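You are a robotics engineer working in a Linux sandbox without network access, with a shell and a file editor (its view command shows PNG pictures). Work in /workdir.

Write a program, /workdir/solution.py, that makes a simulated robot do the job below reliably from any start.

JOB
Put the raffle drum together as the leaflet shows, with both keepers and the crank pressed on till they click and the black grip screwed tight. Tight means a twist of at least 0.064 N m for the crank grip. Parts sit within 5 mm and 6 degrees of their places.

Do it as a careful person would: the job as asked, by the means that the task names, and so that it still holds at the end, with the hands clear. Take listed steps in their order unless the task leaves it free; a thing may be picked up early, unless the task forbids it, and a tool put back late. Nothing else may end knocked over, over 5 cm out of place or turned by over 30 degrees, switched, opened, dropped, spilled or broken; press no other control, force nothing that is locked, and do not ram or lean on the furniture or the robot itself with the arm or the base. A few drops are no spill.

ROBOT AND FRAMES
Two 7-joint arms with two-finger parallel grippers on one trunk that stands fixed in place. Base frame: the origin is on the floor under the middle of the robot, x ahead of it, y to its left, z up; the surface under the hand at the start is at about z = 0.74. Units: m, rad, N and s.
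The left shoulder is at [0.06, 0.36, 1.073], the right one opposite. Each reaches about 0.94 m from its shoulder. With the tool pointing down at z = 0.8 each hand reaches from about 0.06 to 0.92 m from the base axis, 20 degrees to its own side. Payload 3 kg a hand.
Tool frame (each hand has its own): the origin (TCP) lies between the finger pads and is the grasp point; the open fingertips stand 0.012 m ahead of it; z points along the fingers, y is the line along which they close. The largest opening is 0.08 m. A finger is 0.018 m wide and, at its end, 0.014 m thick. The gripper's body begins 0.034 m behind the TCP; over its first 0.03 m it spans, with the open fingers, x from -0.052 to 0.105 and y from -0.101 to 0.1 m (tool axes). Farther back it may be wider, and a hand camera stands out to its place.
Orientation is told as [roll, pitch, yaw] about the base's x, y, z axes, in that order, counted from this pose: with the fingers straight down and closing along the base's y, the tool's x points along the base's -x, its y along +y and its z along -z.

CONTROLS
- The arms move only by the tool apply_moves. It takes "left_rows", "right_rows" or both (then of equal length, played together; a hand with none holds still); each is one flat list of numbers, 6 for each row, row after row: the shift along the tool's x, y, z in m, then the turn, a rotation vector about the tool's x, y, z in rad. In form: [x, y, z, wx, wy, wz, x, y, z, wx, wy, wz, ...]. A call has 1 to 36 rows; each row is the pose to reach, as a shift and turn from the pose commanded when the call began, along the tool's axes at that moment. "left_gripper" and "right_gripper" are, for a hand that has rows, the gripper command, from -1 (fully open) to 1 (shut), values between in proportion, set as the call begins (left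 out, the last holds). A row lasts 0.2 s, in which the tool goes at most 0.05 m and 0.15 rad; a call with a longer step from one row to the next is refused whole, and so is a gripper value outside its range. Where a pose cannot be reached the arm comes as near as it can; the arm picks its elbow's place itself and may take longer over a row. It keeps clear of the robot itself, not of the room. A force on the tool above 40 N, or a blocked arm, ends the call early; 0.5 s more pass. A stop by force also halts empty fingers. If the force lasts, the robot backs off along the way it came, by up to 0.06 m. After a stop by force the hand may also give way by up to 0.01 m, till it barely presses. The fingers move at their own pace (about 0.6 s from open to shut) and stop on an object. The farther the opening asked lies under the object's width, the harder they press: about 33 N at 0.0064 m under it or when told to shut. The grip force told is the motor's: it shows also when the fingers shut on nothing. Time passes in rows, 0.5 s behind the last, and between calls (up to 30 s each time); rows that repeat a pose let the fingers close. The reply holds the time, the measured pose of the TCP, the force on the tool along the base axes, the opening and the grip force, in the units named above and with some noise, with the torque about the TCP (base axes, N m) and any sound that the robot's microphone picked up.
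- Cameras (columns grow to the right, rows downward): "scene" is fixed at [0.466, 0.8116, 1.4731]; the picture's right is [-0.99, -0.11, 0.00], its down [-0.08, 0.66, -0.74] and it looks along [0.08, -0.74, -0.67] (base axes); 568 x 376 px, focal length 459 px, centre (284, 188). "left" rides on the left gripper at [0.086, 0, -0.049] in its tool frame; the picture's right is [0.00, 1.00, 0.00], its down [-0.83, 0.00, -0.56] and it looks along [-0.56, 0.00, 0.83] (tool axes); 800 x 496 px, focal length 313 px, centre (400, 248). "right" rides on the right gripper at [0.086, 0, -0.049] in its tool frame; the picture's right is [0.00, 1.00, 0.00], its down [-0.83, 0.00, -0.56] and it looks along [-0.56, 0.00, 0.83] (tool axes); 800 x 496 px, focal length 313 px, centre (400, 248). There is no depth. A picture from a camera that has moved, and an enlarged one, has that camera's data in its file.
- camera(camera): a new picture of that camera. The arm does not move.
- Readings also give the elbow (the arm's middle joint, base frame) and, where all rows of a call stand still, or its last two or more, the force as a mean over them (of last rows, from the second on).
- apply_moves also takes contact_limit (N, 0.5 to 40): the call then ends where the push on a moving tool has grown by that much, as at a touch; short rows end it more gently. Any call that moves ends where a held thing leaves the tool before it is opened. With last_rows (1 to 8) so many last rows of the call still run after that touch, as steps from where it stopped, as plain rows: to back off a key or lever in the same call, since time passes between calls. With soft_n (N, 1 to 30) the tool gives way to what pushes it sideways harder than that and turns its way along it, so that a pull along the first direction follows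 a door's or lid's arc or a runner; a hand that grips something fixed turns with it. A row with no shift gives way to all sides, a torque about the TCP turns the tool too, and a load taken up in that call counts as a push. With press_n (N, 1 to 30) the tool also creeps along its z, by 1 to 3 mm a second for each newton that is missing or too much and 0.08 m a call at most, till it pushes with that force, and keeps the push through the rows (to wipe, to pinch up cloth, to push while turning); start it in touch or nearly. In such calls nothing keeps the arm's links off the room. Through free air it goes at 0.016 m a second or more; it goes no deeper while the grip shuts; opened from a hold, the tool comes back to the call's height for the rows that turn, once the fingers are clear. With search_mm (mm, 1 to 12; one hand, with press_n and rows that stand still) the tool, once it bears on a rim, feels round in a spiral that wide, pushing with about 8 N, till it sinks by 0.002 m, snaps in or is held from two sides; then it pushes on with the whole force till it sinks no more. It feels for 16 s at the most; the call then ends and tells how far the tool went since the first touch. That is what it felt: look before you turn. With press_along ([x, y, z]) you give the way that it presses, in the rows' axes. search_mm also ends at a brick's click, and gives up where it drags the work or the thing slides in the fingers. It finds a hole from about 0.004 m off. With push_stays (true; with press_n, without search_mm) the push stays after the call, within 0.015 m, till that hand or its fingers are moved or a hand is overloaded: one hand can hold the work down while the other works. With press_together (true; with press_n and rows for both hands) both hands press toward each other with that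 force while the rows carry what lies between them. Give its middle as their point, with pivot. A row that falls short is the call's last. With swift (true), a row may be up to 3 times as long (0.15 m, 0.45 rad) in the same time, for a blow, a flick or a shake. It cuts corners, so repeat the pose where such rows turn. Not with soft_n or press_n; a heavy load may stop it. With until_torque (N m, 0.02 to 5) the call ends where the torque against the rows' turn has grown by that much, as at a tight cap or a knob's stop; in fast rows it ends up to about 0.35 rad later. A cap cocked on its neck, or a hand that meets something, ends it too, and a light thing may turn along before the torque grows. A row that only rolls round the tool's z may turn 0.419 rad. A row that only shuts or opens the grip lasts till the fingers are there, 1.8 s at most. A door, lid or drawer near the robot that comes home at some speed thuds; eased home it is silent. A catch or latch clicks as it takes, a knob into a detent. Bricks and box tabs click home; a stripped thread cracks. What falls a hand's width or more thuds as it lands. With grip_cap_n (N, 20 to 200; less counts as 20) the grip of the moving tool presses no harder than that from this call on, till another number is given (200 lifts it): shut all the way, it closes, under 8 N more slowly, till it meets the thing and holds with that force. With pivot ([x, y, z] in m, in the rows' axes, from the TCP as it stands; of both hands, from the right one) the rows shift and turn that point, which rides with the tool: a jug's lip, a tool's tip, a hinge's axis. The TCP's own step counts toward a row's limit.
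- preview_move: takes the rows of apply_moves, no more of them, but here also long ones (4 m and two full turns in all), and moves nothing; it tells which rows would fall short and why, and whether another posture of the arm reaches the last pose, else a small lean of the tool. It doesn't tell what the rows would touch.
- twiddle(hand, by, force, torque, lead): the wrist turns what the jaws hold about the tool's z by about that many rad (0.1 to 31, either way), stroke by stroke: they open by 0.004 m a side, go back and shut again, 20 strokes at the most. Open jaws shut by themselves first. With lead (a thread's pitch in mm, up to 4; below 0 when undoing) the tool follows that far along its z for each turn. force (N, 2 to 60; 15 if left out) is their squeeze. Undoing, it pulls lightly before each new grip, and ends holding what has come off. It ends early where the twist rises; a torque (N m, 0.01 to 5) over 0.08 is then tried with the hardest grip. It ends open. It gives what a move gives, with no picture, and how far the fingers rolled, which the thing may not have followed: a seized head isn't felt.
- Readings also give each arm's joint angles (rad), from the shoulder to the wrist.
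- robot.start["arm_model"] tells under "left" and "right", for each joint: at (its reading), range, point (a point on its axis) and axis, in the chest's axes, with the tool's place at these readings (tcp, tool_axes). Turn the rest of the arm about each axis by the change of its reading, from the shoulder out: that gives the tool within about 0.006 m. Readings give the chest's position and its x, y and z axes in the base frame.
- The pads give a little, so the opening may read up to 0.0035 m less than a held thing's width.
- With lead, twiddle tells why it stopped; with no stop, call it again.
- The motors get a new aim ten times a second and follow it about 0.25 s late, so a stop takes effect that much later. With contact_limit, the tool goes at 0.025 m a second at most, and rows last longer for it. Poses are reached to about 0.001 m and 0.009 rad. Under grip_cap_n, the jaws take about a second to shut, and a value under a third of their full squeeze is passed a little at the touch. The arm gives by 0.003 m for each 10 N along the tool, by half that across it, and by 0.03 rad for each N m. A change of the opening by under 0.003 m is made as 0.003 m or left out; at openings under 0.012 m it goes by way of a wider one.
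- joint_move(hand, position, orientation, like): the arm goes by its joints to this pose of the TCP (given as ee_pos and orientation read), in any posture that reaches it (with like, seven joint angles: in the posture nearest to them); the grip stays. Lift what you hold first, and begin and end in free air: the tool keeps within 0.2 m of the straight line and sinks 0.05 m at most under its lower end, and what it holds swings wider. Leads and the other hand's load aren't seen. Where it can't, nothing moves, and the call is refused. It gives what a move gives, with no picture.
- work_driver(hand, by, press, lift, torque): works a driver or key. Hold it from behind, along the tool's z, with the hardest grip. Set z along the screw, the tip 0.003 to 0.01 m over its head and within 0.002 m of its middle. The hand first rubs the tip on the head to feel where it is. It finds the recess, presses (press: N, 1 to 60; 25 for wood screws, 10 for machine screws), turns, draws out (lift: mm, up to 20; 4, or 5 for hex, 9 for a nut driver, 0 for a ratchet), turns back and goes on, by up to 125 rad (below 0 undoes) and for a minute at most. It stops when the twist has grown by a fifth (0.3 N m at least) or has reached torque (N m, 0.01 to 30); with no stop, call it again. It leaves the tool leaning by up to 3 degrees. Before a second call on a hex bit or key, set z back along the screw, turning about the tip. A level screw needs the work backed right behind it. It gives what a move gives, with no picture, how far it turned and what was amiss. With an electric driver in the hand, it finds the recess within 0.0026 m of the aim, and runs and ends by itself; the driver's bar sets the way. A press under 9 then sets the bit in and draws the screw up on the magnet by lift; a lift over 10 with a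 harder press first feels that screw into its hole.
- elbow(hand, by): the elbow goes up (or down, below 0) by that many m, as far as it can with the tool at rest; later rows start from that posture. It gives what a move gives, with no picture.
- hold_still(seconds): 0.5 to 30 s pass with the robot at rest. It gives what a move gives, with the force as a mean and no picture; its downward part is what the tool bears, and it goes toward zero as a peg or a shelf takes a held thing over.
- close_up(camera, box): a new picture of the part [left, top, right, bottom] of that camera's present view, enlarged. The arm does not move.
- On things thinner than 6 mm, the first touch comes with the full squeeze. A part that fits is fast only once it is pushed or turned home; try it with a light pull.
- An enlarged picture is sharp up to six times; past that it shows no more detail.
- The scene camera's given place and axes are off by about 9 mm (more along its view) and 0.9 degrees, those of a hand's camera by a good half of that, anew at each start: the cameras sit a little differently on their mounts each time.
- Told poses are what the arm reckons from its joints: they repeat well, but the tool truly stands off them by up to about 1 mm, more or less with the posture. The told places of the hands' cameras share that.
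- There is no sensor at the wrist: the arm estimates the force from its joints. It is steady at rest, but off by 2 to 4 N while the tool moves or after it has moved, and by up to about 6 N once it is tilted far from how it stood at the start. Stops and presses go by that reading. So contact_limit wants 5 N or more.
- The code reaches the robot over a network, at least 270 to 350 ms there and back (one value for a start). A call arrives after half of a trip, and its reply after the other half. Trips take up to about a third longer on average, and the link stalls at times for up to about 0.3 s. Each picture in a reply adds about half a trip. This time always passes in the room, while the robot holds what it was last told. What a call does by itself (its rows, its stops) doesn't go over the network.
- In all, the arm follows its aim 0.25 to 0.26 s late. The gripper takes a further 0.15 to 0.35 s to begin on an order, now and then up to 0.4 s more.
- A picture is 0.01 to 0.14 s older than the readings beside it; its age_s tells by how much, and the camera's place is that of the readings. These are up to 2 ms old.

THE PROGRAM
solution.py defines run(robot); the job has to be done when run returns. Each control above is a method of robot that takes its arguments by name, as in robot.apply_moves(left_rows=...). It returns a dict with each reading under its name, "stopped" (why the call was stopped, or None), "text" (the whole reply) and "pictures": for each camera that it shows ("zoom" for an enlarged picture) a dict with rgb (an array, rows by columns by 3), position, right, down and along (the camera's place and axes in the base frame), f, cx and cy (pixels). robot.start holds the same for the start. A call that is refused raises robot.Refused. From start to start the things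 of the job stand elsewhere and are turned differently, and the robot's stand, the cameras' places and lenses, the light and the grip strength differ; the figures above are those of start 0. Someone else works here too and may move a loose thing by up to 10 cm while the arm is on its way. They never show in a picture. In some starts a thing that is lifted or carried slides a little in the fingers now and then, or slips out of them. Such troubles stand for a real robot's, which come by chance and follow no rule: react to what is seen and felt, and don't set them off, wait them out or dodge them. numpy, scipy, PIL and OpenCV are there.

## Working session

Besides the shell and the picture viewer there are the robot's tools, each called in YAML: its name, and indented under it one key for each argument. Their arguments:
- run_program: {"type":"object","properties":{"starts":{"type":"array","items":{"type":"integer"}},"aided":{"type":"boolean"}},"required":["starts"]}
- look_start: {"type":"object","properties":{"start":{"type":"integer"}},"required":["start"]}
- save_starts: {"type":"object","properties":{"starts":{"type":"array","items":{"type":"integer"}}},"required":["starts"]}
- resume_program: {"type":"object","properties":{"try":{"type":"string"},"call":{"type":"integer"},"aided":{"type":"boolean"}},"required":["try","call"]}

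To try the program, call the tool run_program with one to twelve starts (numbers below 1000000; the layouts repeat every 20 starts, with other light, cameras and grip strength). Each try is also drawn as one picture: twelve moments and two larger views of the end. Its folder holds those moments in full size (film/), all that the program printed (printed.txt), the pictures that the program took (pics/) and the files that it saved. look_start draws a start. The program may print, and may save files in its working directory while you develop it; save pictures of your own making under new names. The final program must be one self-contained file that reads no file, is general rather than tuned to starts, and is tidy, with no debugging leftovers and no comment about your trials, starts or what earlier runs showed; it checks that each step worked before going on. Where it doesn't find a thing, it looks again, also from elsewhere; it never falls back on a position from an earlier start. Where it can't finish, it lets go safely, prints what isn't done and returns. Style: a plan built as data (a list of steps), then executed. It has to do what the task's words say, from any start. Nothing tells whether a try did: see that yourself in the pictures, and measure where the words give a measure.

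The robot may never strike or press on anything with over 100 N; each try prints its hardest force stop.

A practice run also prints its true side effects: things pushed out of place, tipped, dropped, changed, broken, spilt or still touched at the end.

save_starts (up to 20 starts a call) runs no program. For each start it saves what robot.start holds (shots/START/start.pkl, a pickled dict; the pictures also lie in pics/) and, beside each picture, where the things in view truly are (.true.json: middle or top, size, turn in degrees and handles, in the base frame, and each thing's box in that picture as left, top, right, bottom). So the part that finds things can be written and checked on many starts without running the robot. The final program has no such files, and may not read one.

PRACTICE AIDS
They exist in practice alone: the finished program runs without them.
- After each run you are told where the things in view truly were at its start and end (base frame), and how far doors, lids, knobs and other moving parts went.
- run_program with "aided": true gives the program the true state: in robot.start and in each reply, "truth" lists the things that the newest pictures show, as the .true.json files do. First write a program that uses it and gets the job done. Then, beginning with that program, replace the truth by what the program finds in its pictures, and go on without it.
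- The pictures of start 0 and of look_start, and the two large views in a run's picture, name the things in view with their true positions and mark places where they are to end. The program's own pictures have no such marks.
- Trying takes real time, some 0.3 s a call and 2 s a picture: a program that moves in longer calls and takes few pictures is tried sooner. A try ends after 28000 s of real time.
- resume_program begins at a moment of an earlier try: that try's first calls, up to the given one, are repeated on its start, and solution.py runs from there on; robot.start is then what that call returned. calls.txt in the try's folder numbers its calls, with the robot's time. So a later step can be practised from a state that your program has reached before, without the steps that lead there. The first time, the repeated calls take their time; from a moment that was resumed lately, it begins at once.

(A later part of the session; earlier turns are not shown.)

run_program:
  starts: [121,122,123,124,130,131,132,135,126,133,138,127]

```text
start 121: the program ran to its end; ended at 1016 s after 478 calls; force stops 0; side effects: none; picture: runs/030_start121/film.png
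truly, at the start (base frame, m): raffle base middle [0.518, 0.022, 0.753], turned -90.0 degrees; forked post middle [0.576, -0.153, 0.746], turned 2.0 degrees; forked post middle [0.675, -0.262, 0.746], turned 6.0 degrees; ticket drum middle [0.546, 0.296, 0.795], turned 177.0 degrees; raffle sign middle [0.364, -0.052, 0.768], turned -78.0 degrees; brass keeper middle [0.388, 0.351, 0.748], turned -74.0 degrees; brass keeper middle [0.405, 0.166, 0.748], turned 127.0 degrees; drum crank middle [0.371, 0.095, 0.75], turned 144.0 degrees; crank grip middle [0.534, -0.241, 0.752], turned -127.0 degrees; leaflet middle [0.841, 0.03, 0.873], turned -94.0 degrees; sign rest middle [0.364, -0.052, 0.747], turned -78.0 degrees
truly, at the end (base frame, m): raffle base middle [0.518, 0.023, 0.753], turned -90.0 degrees; forked post middle [0.528, -0.069, 0.818], turned -90.0 degrees; forked post middle [0.529, 0.115, 0.818], turned -90.0 degrees; ticket drum middle [0.528, 0.014, 0.866], turned 178.0 degrees; raffle sign middle [0.46, 0.023, 0.78], turned -90.0 degrees; brass keeper middle [0.528, -0.069, 0.887], turned -90.0 degrees; brass keeper middle [0.529, 0.115, 0.887], turned 90.0 degrees; drum crank middle [0.527, -0.091, 0.839], turned 177.0 degrees; crank grip middle [0.527, -0.11, 0.811], turned 0.0 degrees; number card middle [0.406, 0.501, 0.754], turned -92.0 degrees; number card middle [0.406, 0.569, 0.754], turned -90.0 degrees; number card middle [0.488, 0.501, 0.754], turned -89.0 degrees; number card middle [0.488, 0.569, 0.754], turned -88.0 degrees; card rest middle [0.529, 0.535, 0.746], turned -90.0 degrees; heading card middle [0.595, 0.535, 0.754], turned -89.0 degrees
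The raffle drum is put together.

start 122: the program ran to its end; ended at 1334 s after 645 calls; force stops 0; side effects: none; picture: runs/030_start122/film.png
truly, at the start (base frame, m): raffle base middle [0.66, 0.047, 0.753], turned 82.0 degrees; forked post middle [0.749, -0.143, 0.746], turned 11.0 degrees; forked post middle [0.708, -0.24, 0.746], turned 7.0 degrees; ticket drum middle [0.678, 0.278, 0.795], turned 177.0 degrees; raffle sign middle [0.51, 0.015, 0.768], turned -105.0 degrees; brass keeper middle [0.586, 0.387, 0.748], turned -153.0 degrees; drum crank middle [0.599, -0.149, 0.75], turned -48.0 degrees; crank grip middle [0.457, -0.115, 0.752], turned 16.0 degrees; number card middle [0.588, 0.501, 0.754], turned -89.0 degrees; number card middle [0.506, 0.501, 0.754], turned -92.0 degrees; card rest middle [0.629, 0.535, 0.746], turned -90.0 degrees; sign rest middle [0.51, 0.015, 0.747], turned -105.0 degrees; heading card middle [0.695, 0.535, 0.754], turned -89.0 degrees; number card middle [0.588, 0.569, 0.754], turned -88.0 degrees; number card middle [0.506, 0.569, 0.754], turned -90.0 degrees
truly, at the end (base frame, m): raffle base middle [0.661, 0.047, 0.753], turned 82.0 degrees; forked post middle [0.639, -0.043, 0.818], turned 82.0 degrees; forked post middle [0.663, 0.14, 0.818], turned 82.0 degrees; ticket drum middle [0.652, 0.056, 0.866], turned 172.0 degrees; raffle sign middle [0.718, 0.04, 0.78], turned -98.0 degrees; brass keeper middle [0.639, -0.043, 0.887], turned 82.0 degrees; brass keeper middle [0.663, 0.14, 0.887], turned -98.0 degrees; drum crank middle [0.665, 0.161, 0.839], turned 173.0 degrees; crank grip middle [0.666, 0.18, 0.811], turned 172.0 degrees; number card middle [0.506, 0.501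, 0.754], turned -92.0 degrees; number card middle [0.506, 0.569, 0.754], turned -90.0 degrees; number card middle [0.588, 0.501, 0.754], turned -89.0 degrees; number card middle [0.588, 0.569, 0.754], turned -88.0 degrees
Setback while trying to stand both posts in the base: the fingers met something on the way to the post.
Setback while trying to press both keepers on till they click: the keeper slipped out of the fingers.
Setback while trying to start the grip on the crank's stud: the grip slipped out of the fingers.
The raffle drum is put together.

start 123: the program ran to its end; ended at 962 s after 469 calls; force stops 0; side effects: none; picture: runs/030_start123/film.png
truly, at the start (base frame, m): raffle base middle [0.544, 0.048, 0.753], turned -108.0 degrees; forked post middle [0.599, -0.152, 0.746], turned -11.0 degrees; forked post middle [0.559, -0.256, 0.746], turned 8.0 degrees; ticket drum middle [0.502, 0.292, 0.795], turned 174.0 degrees; raffle sign middle [0.32, 0.041, 0.768], turned -92.0 degrees; brass keeper middle [0.397, 0.425, 0.748], turned 1.0 degrees; brass keeper middle [0.329, 0.166, 0.748], turned 5.0 degrees; drum crank middle [0.464, -0.181, 0.75], turned -178.0 degrees; crank grip middle [0.372, -0.207, 0.752], turned -166.0 degrees; leaflet middle [0.778, 0.143, 0.873], turned -90.0 degrees; heading card middle [0.545, 0.535, 0.754], turned -89.0 degrees; number card middle [0.438, 0.501, 0.754], turned -89.0 degrees; card rest middle [0.479, 0.535, 0.746], turned -90.0 degrees; sign rest middle [0.32, 0.041, 0.747], turned -92.0 degrees
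truly, at the end (base frame, m): raffle base middle [0.544, 0.048, 0.753], turned -108.0 degrees; forked post middle [0.582, 0.133, 0.819], turned 72.0 degrees; forked post middle [0.526, -0.043, 0.818], turned 72.0 degrees; ticket drum middle [0.552, 0.037, 0.866], turned 0.0 degrees; raffle sign middle [0.489, 0.065, 0.78], turned -107.0 degrees; brass keeper middle [0.526, -0.043, 0.887], turned -108.0 degrees; brass keeper middle [0.582, 0.133, 0.887], turned 73.0 degrees; drum crank middle [0.519, -0.063, 0.839], turned 5.0 degrees; crank grip middle [0.514, -0.081, 0.811], turned -18.0 degrees; number card middle [0.356, 0.501, 0.754], turned -92.0 degrees; number card middle [0.356, 0.569, 0.754], turned -90.0 degrees; number card middle [0.438, 0.501, 0.754], turned -89.0 degrees; number card middle [0.438, 0.569, 0.754], turned -88.0 degrees; card rest middle [0.479, 0.535, 0.746], turned -90.0 degrees; heading card middle [0.545, 0.535, 0.754], turned -89.0 degrees
Setback while trying to lay the drum in the forks: the drum isn't where it was.
The raffle drum is put together.

start 124: the program ran to its end; ended at 1030 s after 507 calls; force stops 0; side effects: none; picture: runs/030_start124/film.png
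truly, at the start (base frame, m): raffle base middle [0.719, 0.033, 0.753], turned -41.0 degrees; forked post middle [0.739, -0.152, 0.746], turned -3.0 degrees; forked post middle [0.753, -0.233, 0.746], turned 7.0 degrees; ticket drum middle [0.731, 0.306, 0.795], turned -150.0 degrees; raffle sign middle [0.524, 0.086, 0.768], turned -118.0 degrees; brass keeper middle [0.51, 0.254, 0.748], turned 131.0 degrees; brass keeper middle [0.533, 0.199, 0.748], turned 59.0 degrees; drum crank middle [0.587, -0.215, 0.75], turned 100.0 degrees; crank grip middle [0.53, -0.171, 0.752], turned -58.0 degrees; number card middle [0.556, 0.501, 0.754], turned -92.0 degrees; sign rest middle [0.524, 0.086, 0.747], turned -118.0 degrees; number card middle [0.638, 0.501, 0.754], turned -89.0 degrees; number card middle [0.556, 0.569, 0.754], turned -90.0 degrees; card rest middle [0.679, 0.535, 0.746], turned -90.0 degrees; number card middle [0.638, 0.569, 0.754], turned -88.0 degrees; heading card middle [0.745, 0.535, 0.754], turned -89.0 degrees
truly, at the end (base frame, m): raffle base middle [0.706, 0.036, 0.753], turned -75.0 degrees; forked post middle [0.691, 0.127, 0.818], turned 105.0 degrees; forked post middle [0.74, -0.05, 0.818], turned 105.0 degrees; ticket drum middle [0.718, 0.03, 0.866], turned -166.0 degrees; raffle sign middle [0.65, 0.02, 0.78], turned -74.0 degrees; brass keeper middle [0.74, -0.05, 0.887], turned 105.0 degrees; brass keeper middle [0.691, 0.128, 0.887], turned 106.0 degrees; drum crank middle [0.746, -0.071, 0.839], turned -171.0 degrees; crank grip middle [0.751, -0.089, 0.811], turned 15.0 degrees; number card middle [0.556, 0.501, 0.754], turned -92.0 degrees; number card middle [0.556, 0.569, 0.754], turned -90.0 degrees
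The raffle drum is put together.

start 130: the program ran to its end; ended at 942 s after 462 calls; force stops 0; side effects: none; picture: runs/030_start130/film.png
truly, at the start (base frame, m): raffle base middle [0.625, -0.046, 0.753], turned -82.0 degrees; forked post middle [0.681, -0.247, 0.746], turned -15.0 degrees; forked post middle [0.676, -0.349, 0.746], turned 7.0 degrees; ticket drum middle [0.638, 0.201, 0.795], turned -173.0 degrees; raffle sign middle [0.487, 0.024, 0.768], turned -80.0 degrees; brass keeper middle [0.472, 0.215, 0.748], turned 63.0 degrees; brass keeper middle [0.561, 0.313, 0.748], turned 65.0 degrees; drum crank middle [0.476, -0.273, 0.75], turned 41.0 degrees; crank grip middle [0.487, -0.369, 0.752], turned -103.0 degrees; number card middle [0.538, 0.401, 0.754], turned -89.0 degrees; heading card middle [0.645, 0.435, 0.754], turned -89.0 degrees; sign rest middle [0.487, 0.024, 0.747], turned -80.0 degrees; card rest middle [0.579, 0.435, 0.746], turned -90.0 degrees; number card middle [0.538, 0.469, 0.754], turned -88.0 degrees; leaflet middle [0.901, -0.084, 0.873], turned -95.0 degrees
truly, at the end (base frame, m): raffle base middle [0.625, -0.046, 0.753], turned -82.0 degrees; forked post middle [0.623, 0.046, 0.818], turned 98.0 degrees; forked post middle [0.648, -0.136, 0.818], turned 98.0 degrees; ticket drum middle [0.636, -0.053, 0.866], turned -173.0 degrees; raffle sign middle [0.568, -0.054, 0.78], turned -83.0 degrees; brass keeper middle [0.648, -0.136, 0.887], turned 98.0 degrees; brass keeper middle [0.623, 0.046, 0.887], turned -82.0 degrees; drum crank middle [0.65, -0.158, 0.839], turned -174.0 degrees; crank grip middle [0.652, -0.177, 0.811], turned 8.0 degrees; number card middle [0.456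, 0.469, 0.754], turned -90.0 degrees; number card middle [0.456, 0.401, 0.754], turned -92.0 degrees; number card middle [0.538, 0.469, 0.754], turned -88.0 degrees; number card middle [0.538, 0.401, 0.754], turned -89.0 degrees; card rest middle [0.579, 0.435, 0.746], turned -90.0 degrees
The raffle drum is put together.

start 131: the program ran to its end; ended at 939 s after 443 calls; force stops 0; side effects: none; picture: runs/030_start131/film.png
truly, at the start (base frame, m): raffle base middle [0.613, 0.057, 0.753], turned -93.0 degrees; forked post middle [0.662, -0.129, 0.746], turned 9.0 degrees; forked post middle [0.705, -0.263, 0.746], turned -2.0 degrees; ticket drum middle [0.643, 0.301, 0.795], turned -173.0 degrees; raffle sign middle [0.467, 0.104, 0.768], turned -74.0 degrees; brass keeper middle [0.57, 0.418, 0.748], turned 95.0 degrees; brass keeper middle [0.485, 0.203, 0.748], turned -119.0 degrees; drum crank middle [0.767, 0.036, 0.75], turned 57.0 degrees; crank grip middle [0.505, -0.222, 0.752], turned -75.0 degrees; sign rest middle [0.467, 0.104, 0.747], turned -74.0 degrees; leaflet middle [0.948, -0.038, 0.873], turned -82.0 degrees; number card middle [0.506, 0.501, 0.754], turned -92.0 degrees
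truly, at the end (base frame, m): raffle base middle [0.614, 0.059, 0.753], turned -93.0 degrees; forked post middle [0.629, 0.15, 0.818], turned 87.0 degrees; forked post middle [0.618, -0.034, 0.818], turned 87.0 degrees; ticket drum middle [0.624, 0.049, 0.866], turned 149.0 degrees; raffle sign middle [0.556, 0.062, 0.78], turned -93.0 degrees; brass keeper middle [0.618, -0.034, 0.887], turned 86.0 degrees; brass keeper middle [0.629, 0.15, 0.887], turned -94.0 degrees; drum crank middle [0.617, -0.056, 0.839], turned 130.0 degrees; crank grip middle [0.616, -0.075, 0.811], turned -3.0 degrees; number card middle [0.506, 0.501, 0.754], turned -92.0 degrees; number card middle [0.506, 0.569, 0.754], turned -90.0 degrees; number card middle [0.588, 0.501, 0.754], turned -89.0 degrees; number card middle [0.588, 0.569, 0.754], turned -88.0 degrees
The raffle drum is put together.

start 132: the program ran to its end; ended at 999 s after 474 calls; force stops 0; side effects: none; picture: runs/030_start132/film.png
truly, at the start (base frame, m): raffle base middle [0.512, -0.037, 0.753], turned -87.0 degrees; forked post middle [0.48, -0.237, 0.746], turned -16.0 degrees; forked post middle [0.657, -0.285, 0.746], turned 16.0 degrees; ticket drum middle [0.582, 0.186, 0.795], turned 173.0 degrees; raffle sign middle [0.371, -0.067, 0.768], turned -92.0 degrees; brass keeper middle [0.629, 0.052, 0.748], turned 112.0 degrees; brass keeper middle [0.426, 0.141, 0.748], turned 98.0 degrees; drum crank middle [0.459, -0.345, 0.75], turned -75.0 degrees; crank grip middle [0.386, -0.385, 0.752], turned -115.0 degrees; leaflet middle [0.833, 0.067, 0.873], turned -86.0 degrees; sign rest middle [0.371, -0.067, 0.747], turned -92.0 degrees; heading card middle [0.595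, 0.435, 0.754], turned -89.0 degrees; number card middle [0.488, 0.401, 0.754], turned -89.0 degrees; card rest middle [0.529, 0.435, 0.746], turned -90.0 degrees
truly, at the end (base frame, m): raffle base middle [0.512, -0.037, 0.753], turned -87.0 degrees; forked post middle [0.517, 0.056, 0.818], turned -87.0 degrees; forked post middle [0.527, -0.128, 0.818], turned -87.0 degrees; ticket drum middle [0.522, -0.044, 0.866], turned -178.0 degrees; raffle sign middle [0.454, -0.04, 0.78], turned -87.0 degrees; brass keeper middle [0.527, -0.128, 0.887], turned 93.0 degrees; brass keeper middle [0.517, 0.056, 0.887], turned 93.0 degrees; drum crank middle [0.527, -0.149, 0.839], turned -179.0 degrees; crank grip middle [0.527, -0.168, 0.811], turned -177.0 degrees; number card middle [0.406, 0.469, 0.754], turned -90.0 degrees; number card middle [0.406, 0.401, 0.754], turned -92.0 degrees; number card middle [0.488, 0.469, 0.754], turned -88.0 degrees; number card middle [0.488, 0.401, 0.754], turned -89.0 degrees; card rest middle [0.529, 0.435, 0.746], turned -90.0 degrees; heading card middle [0.595, 0.435, 0.754], turned -89.0 degrees; hymn board middle [0.545, 0.66, 0.754], turned -90.0 degrees
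The raffle drum is put together.

start 135: the program ran to its end; ended at 1204 s after 562 calls; force stops 0; side effects: none; picture: runs/030_start135/film.png
truly, at the start (base frame, m): raffle base middle [0.679, 0.019, 0.753], turned 165.0 degrees; forked post middle [0.74, -0.147, 0.746], turned -2.0 degrees; forked post middle [0.778, -0.281, 0.746], turned 19.0 degrees; ticket drum middle [0.619, 0.261, 0.795], turned 168.0 degrees; raffle sign middle [0.484, -0.08, 0.768], turned -109.0 degrees; brass keeper middle [0.452, 0.04, 0.748], turned -141.0 degrees; brass keeper middle [0.442, 0.198, 0.748], turned -97.0 degrees; drum crank middle [0.617, -0.299, 0.75], turned 39.0 degrees; crank grip middle [0.555, -0.161, 0.752], turned -153.0 degrees; sign rest middle [0.484, -0.08, 0.747], turned -109.0 degrees; number card middle [0.506, 0.451, 0.754], turned -92.0 degrees; number card middle [0.588, 0.451, 0.754], turned -89.0 degrees; card rest middle [0.629, 0.485, 0.746], turned -90.0 degrees; number card middle [0.506, 0.519, 0.754], turned -90.0 degrees; number card middle [0.588, 0.519, 0.754], turned -88.0 degrees; heading card middle [0.695, 0.485, 0.754], turned -89.0 degrees
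truly, at the end (base frame, m): raffle base middle [0.687, 0.034, 0.753], turned 145.0 degrees; forked post middle [0.606, 0.078, 0.818], turned 145.0 degrees; forked post middle [0.757, -0.027, 0.818], turned 145.0 degrees; ticket drum middle [0.675, 0.03, 0.866], turned 55.0 degrees; raffle sign middle [0.72, 0.082, 0.78], turned -35.0 degrees; brass keeper middle [0.606, 0.078, 0.887], turned -35.0 degrees; brass keeper middle [0.757, -0.027, 0.887], turned -35.0 degrees; drum crank middle [0.589, 0.09, 0.839], turned 54.0 degrees; crank grip middle [0.573, 0.102, 0.811], turned -125.0 degrees; number card middle [0.506, 0.519, 0.754], turned -90.0 degrees; number card middle [0.506, 0.451, 0.754], turned -92.0 degrees; number card middle [0.588, 0.519, 0.754], turned -88.0 degrees; number card middle [0.588, 0.451, 0.754], turned -89.0 degrees
Setback while trying to lay the drum in the forks: the drum slipped out of the fingers.
Setback while trying to press the crank on till it clicks: the crank isn't where it was.
Setback while trying to let the crank hang down: the left arm has no clear way.
The raffle drum is put together.

start 126: the program ran to its end; ended at 1118 s after 550 calls; force stops 0; side effects: none; picture: runs/030_start126/film.png
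truly, at the start (base frame, m): raffle base middle [0.708, 0.035, 0.753], turned -4.0 degrees; forked post middle [0.68, -0.197, 0.746], turned 0.0 degrees; forked post middle [0.811, -0.298, 0.746], turned -11.0 degrees; ticket drum middle [0.645, 0.242, 0.795], turned -180.0 degrees; raffle sign middle [0.541, -0.063, 0.768], turned -88.0 degrees; brass keeper middle [0.673, 0.371, 0.748], turned -81.0 degrees; brass keeper middle [0.531, 0.1, 0.748], turned -7.0 degrees; drum crank middle [0.54, -0.227, 0.75], turned -115.0 degrees; crank grip middle [0.635, -0.318, 0.752], turned -108.0 degrees; sign rest middle [0.541, -0.063, 0.747], turned -88.0 degrees; number card middle [0.556, 0.451, 0.754], turned -92.0 degrees; number card middle [0.638, 0.451, 0.754], turned -89.0 degrees; card rest middle [0.679, 0.485, 0.746], turned -90.0 degrees; number card middle [0.556, 0.519, 0.754], turned -90.0 degrees; number card middle [0.638, 0.519, 0.754], turned -88.0 degrees
truly, at the end (base frame, m): raffle base middle [0.682, 0.04, 0.753], turned -76.0 degrees; forked post middle [0.671, 0.132, 0.818], turned 104.0 degrees; forked post middle [0.714, -0.047, 0.818], turned -76.0 degrees; ticket drum middle [0.695, 0.033, 0.866], turned 15.0 degrees; raffle sign middle [0.626, 0.026, 0.78], turned 104.0 degrees; brass keeper middle [0.714, -0.047, 0.887], turned 104.0 degrees; brass keeper middle [0.67, 0.132, 0.887], turned 104.0 degrees; drum crank middle [0.72, -0.069, 0.839], turned 17.0 degrees; crank grip middle [0.725, -0.088, 0.811], turned 14.0 degrees; number card middle [0.556, 0.519, 0.754], turned -90.0 degrees; number card middle [0.556, 0.451, 0.754], turned -92.0 degrees
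Setback while trying to check the drum with the hands clear: the keeper sits askew.
The raffle drum is put together.

start 133: the program ran to its end; ended at 1005 s after 493 calls; force stops 0; side effects: none; picture: runs/030_start133/film.png
truly, at the start (base frame, m): raffle base middle [0.571, 0.062, 0.753], turned -92.0 degrees; forked post middle [0.598, -0.12, 0.746], turned -11.0 degrees; forked post middle [0.632, -0.224, 0.746], turned 16.0 degrees; ticket drum middle [0.603, 0.28, 0.795], turned -174.0 degrees; raffle sign middle [0.435, 0.075, 0.768], turned -67.0 degrees; brass keeper middle [0.727, 0.057, 0.748], turned -54.0 degrees; brass keeper middle [0.426, 0.353, 0.748], turned 43.0 degrees; drum crank middle [0.423, -0.08, 0.75], turned -62.0 degrees; crank grip middle [0.5, -0.247, 0.752], turned -151.0 degrees; sign rest middle [0.435, 0.075, 0.747], turned -67.0 degrees; number card middle [0.538, 0.501, 0.754], turned -89.0 degrees; number card middle [0.456, 0.501, 0.754], turned -92.0 degrees; card rest middle [0.579, 0.535, 0.746], turned -90.0 degrees; heading card middle [0.645, 0.535, 0.754], turned -89.0 degrees; number card middle [0.538, 0.569, 0.754], turned -88.0 degrees; number card middle [0.456, 0.569, 0.754], turned -90.0 degrees
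truly, at the end (base frame, m): raffle base middle [0.572, 0.062, 0.753], turned -92.0 degrees; forked post middle [0.584, 0.154, 0.818], turned 89.0 degrees; forked post middle [0.579, -0.03, 0.818], turned 88.0 degrees; ticket drum middle [0.581, 0.054, 0.866], turned 178.0 degrees; raffle sign middle [0.514, 0.064, 0.78], turned -92.0 degrees; brass keeper middle [0.579, -0.03, 0.887], turned -91.0 degrees; brass keeper middle [0.584, 0.154, 0.887], turned -91.0 degrees; drum crank middle [0.578, -0.051, 0.839], turned 176.0 degrees; crank grip middle [0.577, -0.07, 0.811], turned -2.0 degrees; number card middle [0.456, 0.501, 0.754], turned -92.0 degrees; number card middle [0.456, 0.569, 0.754], turned -90.0 degrees; number card middle [0.538, 0.501, 0.754], turned -89.0 degrees; number card middle [0.538, 0.569, 0.754], turned -88.0 degrees; card rest middle [0.579, 0.535, 0.746], turned -90.0 degrees
The raffle drum is put together.

start 138: the program ran to its end; ended at 776 s after 447 calls; force stops 0; side effects: raffle grip on the floor; picture: runs/030_start138/film.png
truly, at the start (base frame, m): raffle base middle [0.506, 0.145, 0.753], turned -87.0 degrees; forked post middle [0.523, -0.042, 0.746], turned 11.0 degrees; forked post middle [0.612, -0.161, 0.746], turned 7.0 degrees; ticket drum middle [0.579, 0.385, 0.795], turned -169.0 degrees; raffle sign middle [0.369, 0.14, 0.768], turned -86.0 degrees; brass keeper middle [0.377, 0.374, 0.748], turned 172.0 degrees; brass keeper middle [0.675, 0.188, 0.748], turned -19.0 degrees; drum crank middle [0.423, -0.139, 0.75], turned -110.0 degrees; crank grip middle [0.367, 0.01, 0.752], turned -148.0 degrees; leaflet middle [0.854, 0.025, 0.873], turned -94.0 degrees; sign rest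 middle [0.369, 0.14, 0.747], turned -86.0 degrees; number card middle [0.488, 0.601, 0.754], turned -89.0 degrees
truly, at the end (base frame, m): raffle base middle [0.506, 0.145, 0.753], turned -87.0 degrees; forked post middle [0.521, 0.053, 0.818], turned 93.0 degrees; forked post middle [0.511, 0.238, 0.819], turned 93.0 degrees; ticket drum middle [0.516, 0.139, 0.866], turned 3.0 degrees; raffle sign middle [0.448, 0.142, 0.78], turned -87.0 degrees; brass keeper middle [0.511, 0.239, 0.887], turned -87.0 degrees; brass keeper middle [0.521, 0.053, 0.887], turned -88.0 degrees; drum crank middle [0.526, 0.035, 0.839], turned 3.0 degrees; crank grip middle [0.376, -0.207, 0.012], turned 31.0 degrees; number card middle [0.406, 0.601, 0.754], turned -92.0 degrees; number card middle [0.488, 0.601, 0.754], turned -89.0 degrees; number card middle [0.406, 0.669, 0.754], turned -90.0 degrees; number card middle [0.488, 0.669, 0.754], turned -88.0 degrees; card rest middle [0.529, 0.635, 0.746], turned -90.0 degrees
Setback while trying to press the crank on till it clicks: the crank slipped out of the fingers.
Setback while trying to start the grip on the crank's stud: found no way to get at the place of the grip.
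Setback while trying to start the grip on the crank's stud: found no way to get at the place of the grip.
Setback while trying to start the grip on the crank's stud: found no way to get at the place of the grip.
Setback while trying to start the grip on the crank's stud: found no way to get at the place of the grip.
Setback while trying to start the grip on the crank's stud: found no way to get at the place of the grip.
Setback while trying to start the grip on the crank's stud: found no way to get at the place of the grip.
Not done: start the grip on the crank's stud; screw the grip tight; let the crank hang down; check the drum with the hands clear.

start 127: the program ran to its end; ended at 1243 s after 597 calls; force stops 0; side effects: none; picture: runs/030_start127/film.png
truly, at the start (base frame, m): raffle base middle [0.578, 0.103, 0.753], turned 95.0 degrees; forked post middle [0.483, -0.075, 0.746], turned 3.0 degrees; forked post middle [0.657, -0.178, 0.746], turned 9.0 degrees; ticket drum middle [0.529, 0.368, 0.795], turned -163.0 degrees; raffle sign middle [0.431, 0.132, 0.768], turned -114.0 degrees; brass keeper middle [0.353, 0.136, 0.748], turned 63.0 degrees; brass keeper middle [0.436, 0.244, 0.748], turned 71.0 degrees; drum crank middle [0.343, -0.118, 0.75], turned 114.0 degrees; crank grip middle [0.379, 0.034, 0.752], turned -8.0 degrees; leaflet middle [0.801, 0.166, 0.873], turned -93.0 degrees; sign rest middle [0.431, 0.132, 0.747], turned -114.0 degrees; heading card middle [0.545, 0.585, 0.754], turned -89.0 degrees; card rest middle [0.479, 0.585, 0.746], turned -90.0 degrees
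truly, at the end (base frame, m): raffle base middle [0.545, 0.05, 0.753], turned 75.0 degrees; forked post middle [0.512, -0.037, 0.819], turned -105.0 degrees; forked post middle [0.558, 0.142, 0.818], turned -105.0 degrees; ticket drum middle [0.537, 0.058, 0.866], turned -19.0 degrees; raffle sign middle [0.601, 0.036, 0.78], turned -105.0 degrees; brass keeper middle [0.512, -0.038, 0.887], turned 75.0 degrees; brass keeper middle [0.558, 0.142, 0.887], turned 75.0 degrees; drum crank middle [0.563, 0.16, 0.839], turned -18.0 degrees; crank grip middle [0.569, 0.178, 0.811], turned -14.0 degrees; number card middle [0.356, 0.551, 0.754], turned -92.0 degrees; number card middle [0.438, 0.551, 0.754], turned -89.0 degrees; number card middle [0.356, 0.619, 0.754], turned -90.0 degrees; number card middle [0.438, 0.619, 0.754], turned -88.0 degrees; card rest middle [0.479, 0.585, 0.746], turned -90.0 degrees; heading card middle [0.545, 0.585, 0.754], turned -89.0 degrees
Setback while trying to stand both posts in the base: the post slipped out of the fingers.
Setback while trying to press both keepers on till they click: the left arm refused a move.
Setback while trying to check the drum with the hands clear: the grip sits askew.
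The raffle drum is put together.
```

```bash
cd /workdir && cat dev/bf.sh dev/lg.sh; W=170 dev/bf.sh 030_start138 "PRINT Setback while trying to start" 70
```

```text
#!/bin/bash
# bf.sh run pattern n : n log lines before the first match
grep -v "MOUNT\| line \[[^]]*\] F [^w]*w[0-9.]* *$" /workdir/runs/$1/log.txt | grep -m1 -B$3 "$2" | sed 's/  */ /g; s/-0\.0/0/g; s/\b0\.0\b/0/g; s/stopped in row.*changed.*/STOP/; s/Setback while trying to//' | cut -c1-${W:-130}
#!/bin/bash
# lg.sh run t0 t1 : compact log between two times
awk -v a=$2 -v b=$3 '$1+0>=a && $1+0<=b' /workdir/runs/$1/log.txt | grep -v "MOUNT\| line \[[^]]*\] F [^w]*w[0-9.]* *$\| jaws \[[^]]*\] F [^w]*w[3-9][0-9].[0-9] *$" | sed 's/  */ /g; s/-0\.0/0/g; s/\b0\.0\b/0/g; s/a contact[^[]*/STOP/' | cut -c1-${W:-150}
 419.9 sight keeper [42, 44, 46, 48] 0.87/1.00 [-0.4 -0.2 2.0 | 0.2 0.1 0.3] seat[-0.5 -0.3 1.1 | 0.3 1.1 0.6]
 419.9 sight keeper [42, 44, 46, 48] 0.93/1.00 [0.2 0.4 0.4 | -0.9 -1.5 -0.3] seat[-0.2 0.4 0.3 | -0.7 -0.7 -0.9]
 419.9 BRING crank crank
 419.9 PICK crank right g[0] c0.6 at[0.431, -0.114, 0.741]
 419.9 TAKE crank right g[0] c0.6 at[0.431, -0.114, 0.741]
 425.7 . r jaws [0.2 0.2 0.2 | 0 0 -0.1] F [0, -1.3, 1.2] w33.9 
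 431.9 sight crank [49] 0.80/1.00 [0.3 1.5 0.5 | 0 0 0.1] 
 437.9 . r touch [0.1 0.4 -0.1 | 0.2 -0.1 0] F [-2.7, -1.8, 1.0] w33.9 
 437.9 sight crank [50] 0.85/1.00 [-0.1 0.4 0.4 | 0 0 -1.0] 
 437.9 sight crank [49, 50] 0.82/1.00 [0 -0.1 -0.1 | 0 0 0.1] 
 439.5 . r touch [-0.2 0.5 0 | 0.2 -0.2 0.2] F [-2.6, -2.3, 1.0] w33.9 
 440.9 . r jaws [-0.3 0.4 0 | 0.2 -0.2 0.1] F [-2.6, -2.2, 1.1] w18.9 
 442.8 SEAT crank right g[0] c0.7 at[0.52, 0.043, 0.868]
 450.8 . r swing [-114.5 -112.6 -42.4 | 44.9 -8.7 -66.4] F [-1.1, -2.4, 1.1] w0.0 stopped (right hand): the held thing left the tool; the commanded pose POSTURE [07 0.25 
 450.8 PRINT  press the crank on till it clicks: the crank slipped out of the fingers.
 450.8 SURVEY
 452.7 . r swing [0.1 0.2 0.4 | 0.1 -0.4 -0.2] F [-1.2, -1.9, 0.7] w0.0 ['heard: thud, thud'] 
 479.4 sight leaflet [51, 53, 55, 57] 0.85/0.71 [1.1 -0.7 0.4 | 0 0 0.2] 
 479.4 sight base [51, 53, 55, 57] 0.97/0.56 [0.2 0.2 -0.1 | 0 0 0] 
 479.4 sight drum [52, 54, 56, 58] 0.86/0.88 [-0.1 -0.4 0.3 | -0.2 0 0] seat[0.7 -0.7 0.9 | 9.8 -0.1 -0.1]
 479.4 roll [512.0, -385.0, -263.0, -635.0, -522.0, -290.0]
 479.4 sight post [52, 54, 56, 58] 0.98/0.49 [0.8 -0.7 0.2 | -0.1 -0.5 0.1] seat[-0.2 -0.3 0.6 | 0.4 0.6 0.3]
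 479.4 sight post [52, 54, 56, 58] 0.97/0.54 [0 -0.3 0 | 0 0 -0.1] seat[0.6 -0.7 0.1 | 0 0 0.3]
 479.4 sight sign [52, 54, 56, 58] 0.98/0.67 [0.2 -0.3 0.1 | 0.1 -0.2 -0.1] seat[0.4 -0.7 0.2 | -0.4 0.5 0.3]
 479.4 sight sign rest [51, 53, 55, 57] 0.89/1.00 [0.3 -0.1 0.1 | 0 0 -0.2] 
 479.4 sight grip [51, 53, 55, 57] 0.46/1.00 [-0.1 0.6 0.6 | 8.3 0 0.9] 
 479.4 sight keeper [52, 54, 56, 58] 0.89/1.00 [0.1 0 0 | 0.2 0.1 -0.4] seat[-0.3 -0.4 1.0 | 0.5 1.2 0.2]
 479.4 sight keeper [52, 54, 56, 58] 0.90/1.00 [0 0.1 0 | 0.2 0.2 -0.1] seat[-0.2 0.5 0.3 | -0.6 -0.5 -1.0]
 479.4 on_a_seat crank 0.31 False
 479.4 search crank [0.368, 0.007, 0.741] True
 479.4 on_a_seat grip 0.00 False
 479.4 search grip [1.078, 0.401, 0.781] False
 514.4 examine crank [59, 60, 61, 62] ([0.368, 0.008, 0.742], [0, 0, 1.0])
 555.1 examine grip [63, 64, 65, 66] ([1.091, 0.383, 0.78], [1.0, 0, 03])
 555.1 BRING crank crank
 555.1 PICK crank right g[0] c0.5 at[0.368, 0.008, 0.742]
 555.1 TAKE crank right g[0] c0.5 at[0.368, 0.008, 0.742]
 560.6 . r jaws [0 0.4 0.1 | -0.1 0 0.2] F [-1.3, -1.4, 0.9] w33.9 
 564.6 sight crank [67] 0.86/1.00 [-0.4 1.3 0.1 | 0 0 -0.2] 
 570.7 . r touch [-0.3 -0.3 -0.3 | 0.2 0 0.1] F [-1.3, -1.6, 1.7] w33.9 
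 570.7 sight crank [68] 0.73/1.00 [0 0.5 -0.3 | 0 0 0.3] 
 570.7 sight crank [67, 68] 0.77/1.00 [0 -0.9 -0.4 | 0 0 -0.1] 
 572.2 . r touch [0 -0.3 -0.3 | 0.2 0 -0.1] F [-1.3, -1.9, 1.6] w33.9 
 573.6 . r jaws [0.1 -0.2 -0.3 | 0.2 0 -0.1] F [-1.2, -1.9, 1.6] w18.9 
 575.4 SEAT crank right g[0] c0.7 at[0.52, 0.042, 0.869]
 584.1 STEADY left crank
 584.1 TAKE post left g[] c1.7 at[0.51, 0.237, 0.768]
 586.3 . l jaws [-0.1 0.1 0 | -0.1 0.1 0.1] F [-2.3, -0.7, -0.7] w75.6 
 595.9 . l touch [0.3 -0.2 -0.1 | 0.3 0 0] F [-3.0, -1.4, -0.7] w75.6 
 597.5 . l touch [0.3 -0.2 -0.4 | 0.3 0 0] F [-3.0, -1.4, -0.5] w75.6 
 599.6 . l jaws [0.4 -0.5 -1.0 | 0.3 0.1 0] F [0.9, 1.6, 3.1] w30.1 
 599.6 load crank 71 0.79 0.81 [-1.2 -0.1 -0.2 | -1.0 0.3 1.9] vs grasp [-1.2 -0.1 0.1 | -1.0 0.3 1.9] SLID5
 599.6 sight base [71] 0.87/0.28 [1.4 -0.1 -0.3 | 0 0 0] 
 599.6 sight drum [71] 0.96/0.25 [-0.4 0 -0.8 | -0.6 0.1 0.1] seat[0.3 -0.6 0.1 | 9.2 0 0]
 599.6 height 66.2
 604.2 . r touch [-0.2 0.2 0 | -0.1 -0.2 -0.1] F [1.3, -2.8, -0.9] w18.9 
 604.2 load crank 72 0.73 0.73 [0.1 0 0 | 0.1 0 0.6] vs grasp [-1.2 -0.1 0.1 | -0.9 0.3 2.6] 
 604.2 sight base [71, 72] 0.94/0.28 [0 0.1 -0.2 | 0 0 0] 
 604.2 sight drum [71, 72] 0.96/0.25 [0.1 -0.1 0.2 | 0 0 0] seat[0.4 -0.6 0.3 | 9.2 0 0]
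 604.2 height 24.9
 607.5 . r touch [-0.4 0.4 0 | 0 0.1 0.2] F [2.2, -3.6, -0.1] w18.9 
 612.5 . r touch [-0.3 1.1 -2.2 | -0.3 0 0.1] F [2.4, -8.1, 0] w18.9 
 612.5 height -0.8
 612.5 PRESS_HOME right [05 1. 0. ] 0
 617.5 . r line [-0.9 1.8 -6.5 | -0.1 -0.3 0.1] F [2.1, -14.9, 1.2] w18.9 ['heard: snap'] 
 620.3 . r jaws [0.5 -0.2 0.3 | 0.2 -0.3 0.1] F [2.9, -2.5, 0.5] w33.9 
 622.3 sight base [73] 0.97/0.18 [0 -0.1 0 | 0 0 0.1] 
 622.3 sight drum [73] 1.00/0.15 [-2.2 0.5 0.4 | -0.5 0 0] seat[-1.8 -0.1 0.7 | 8.7 0 0]
 622.3 sight crank [73] 0.87/0.91 [0.7 -0.5 0.2 | 0.2 -0.1 -0.2] seat[0.7 -0.5 0.2 | 0.2 -0.1 -0.2]
 622.3 MAKE_ROOM grip
 622.3 PRINT  start the grip on the crank's stud: found no way to get at the place of the grip.
```

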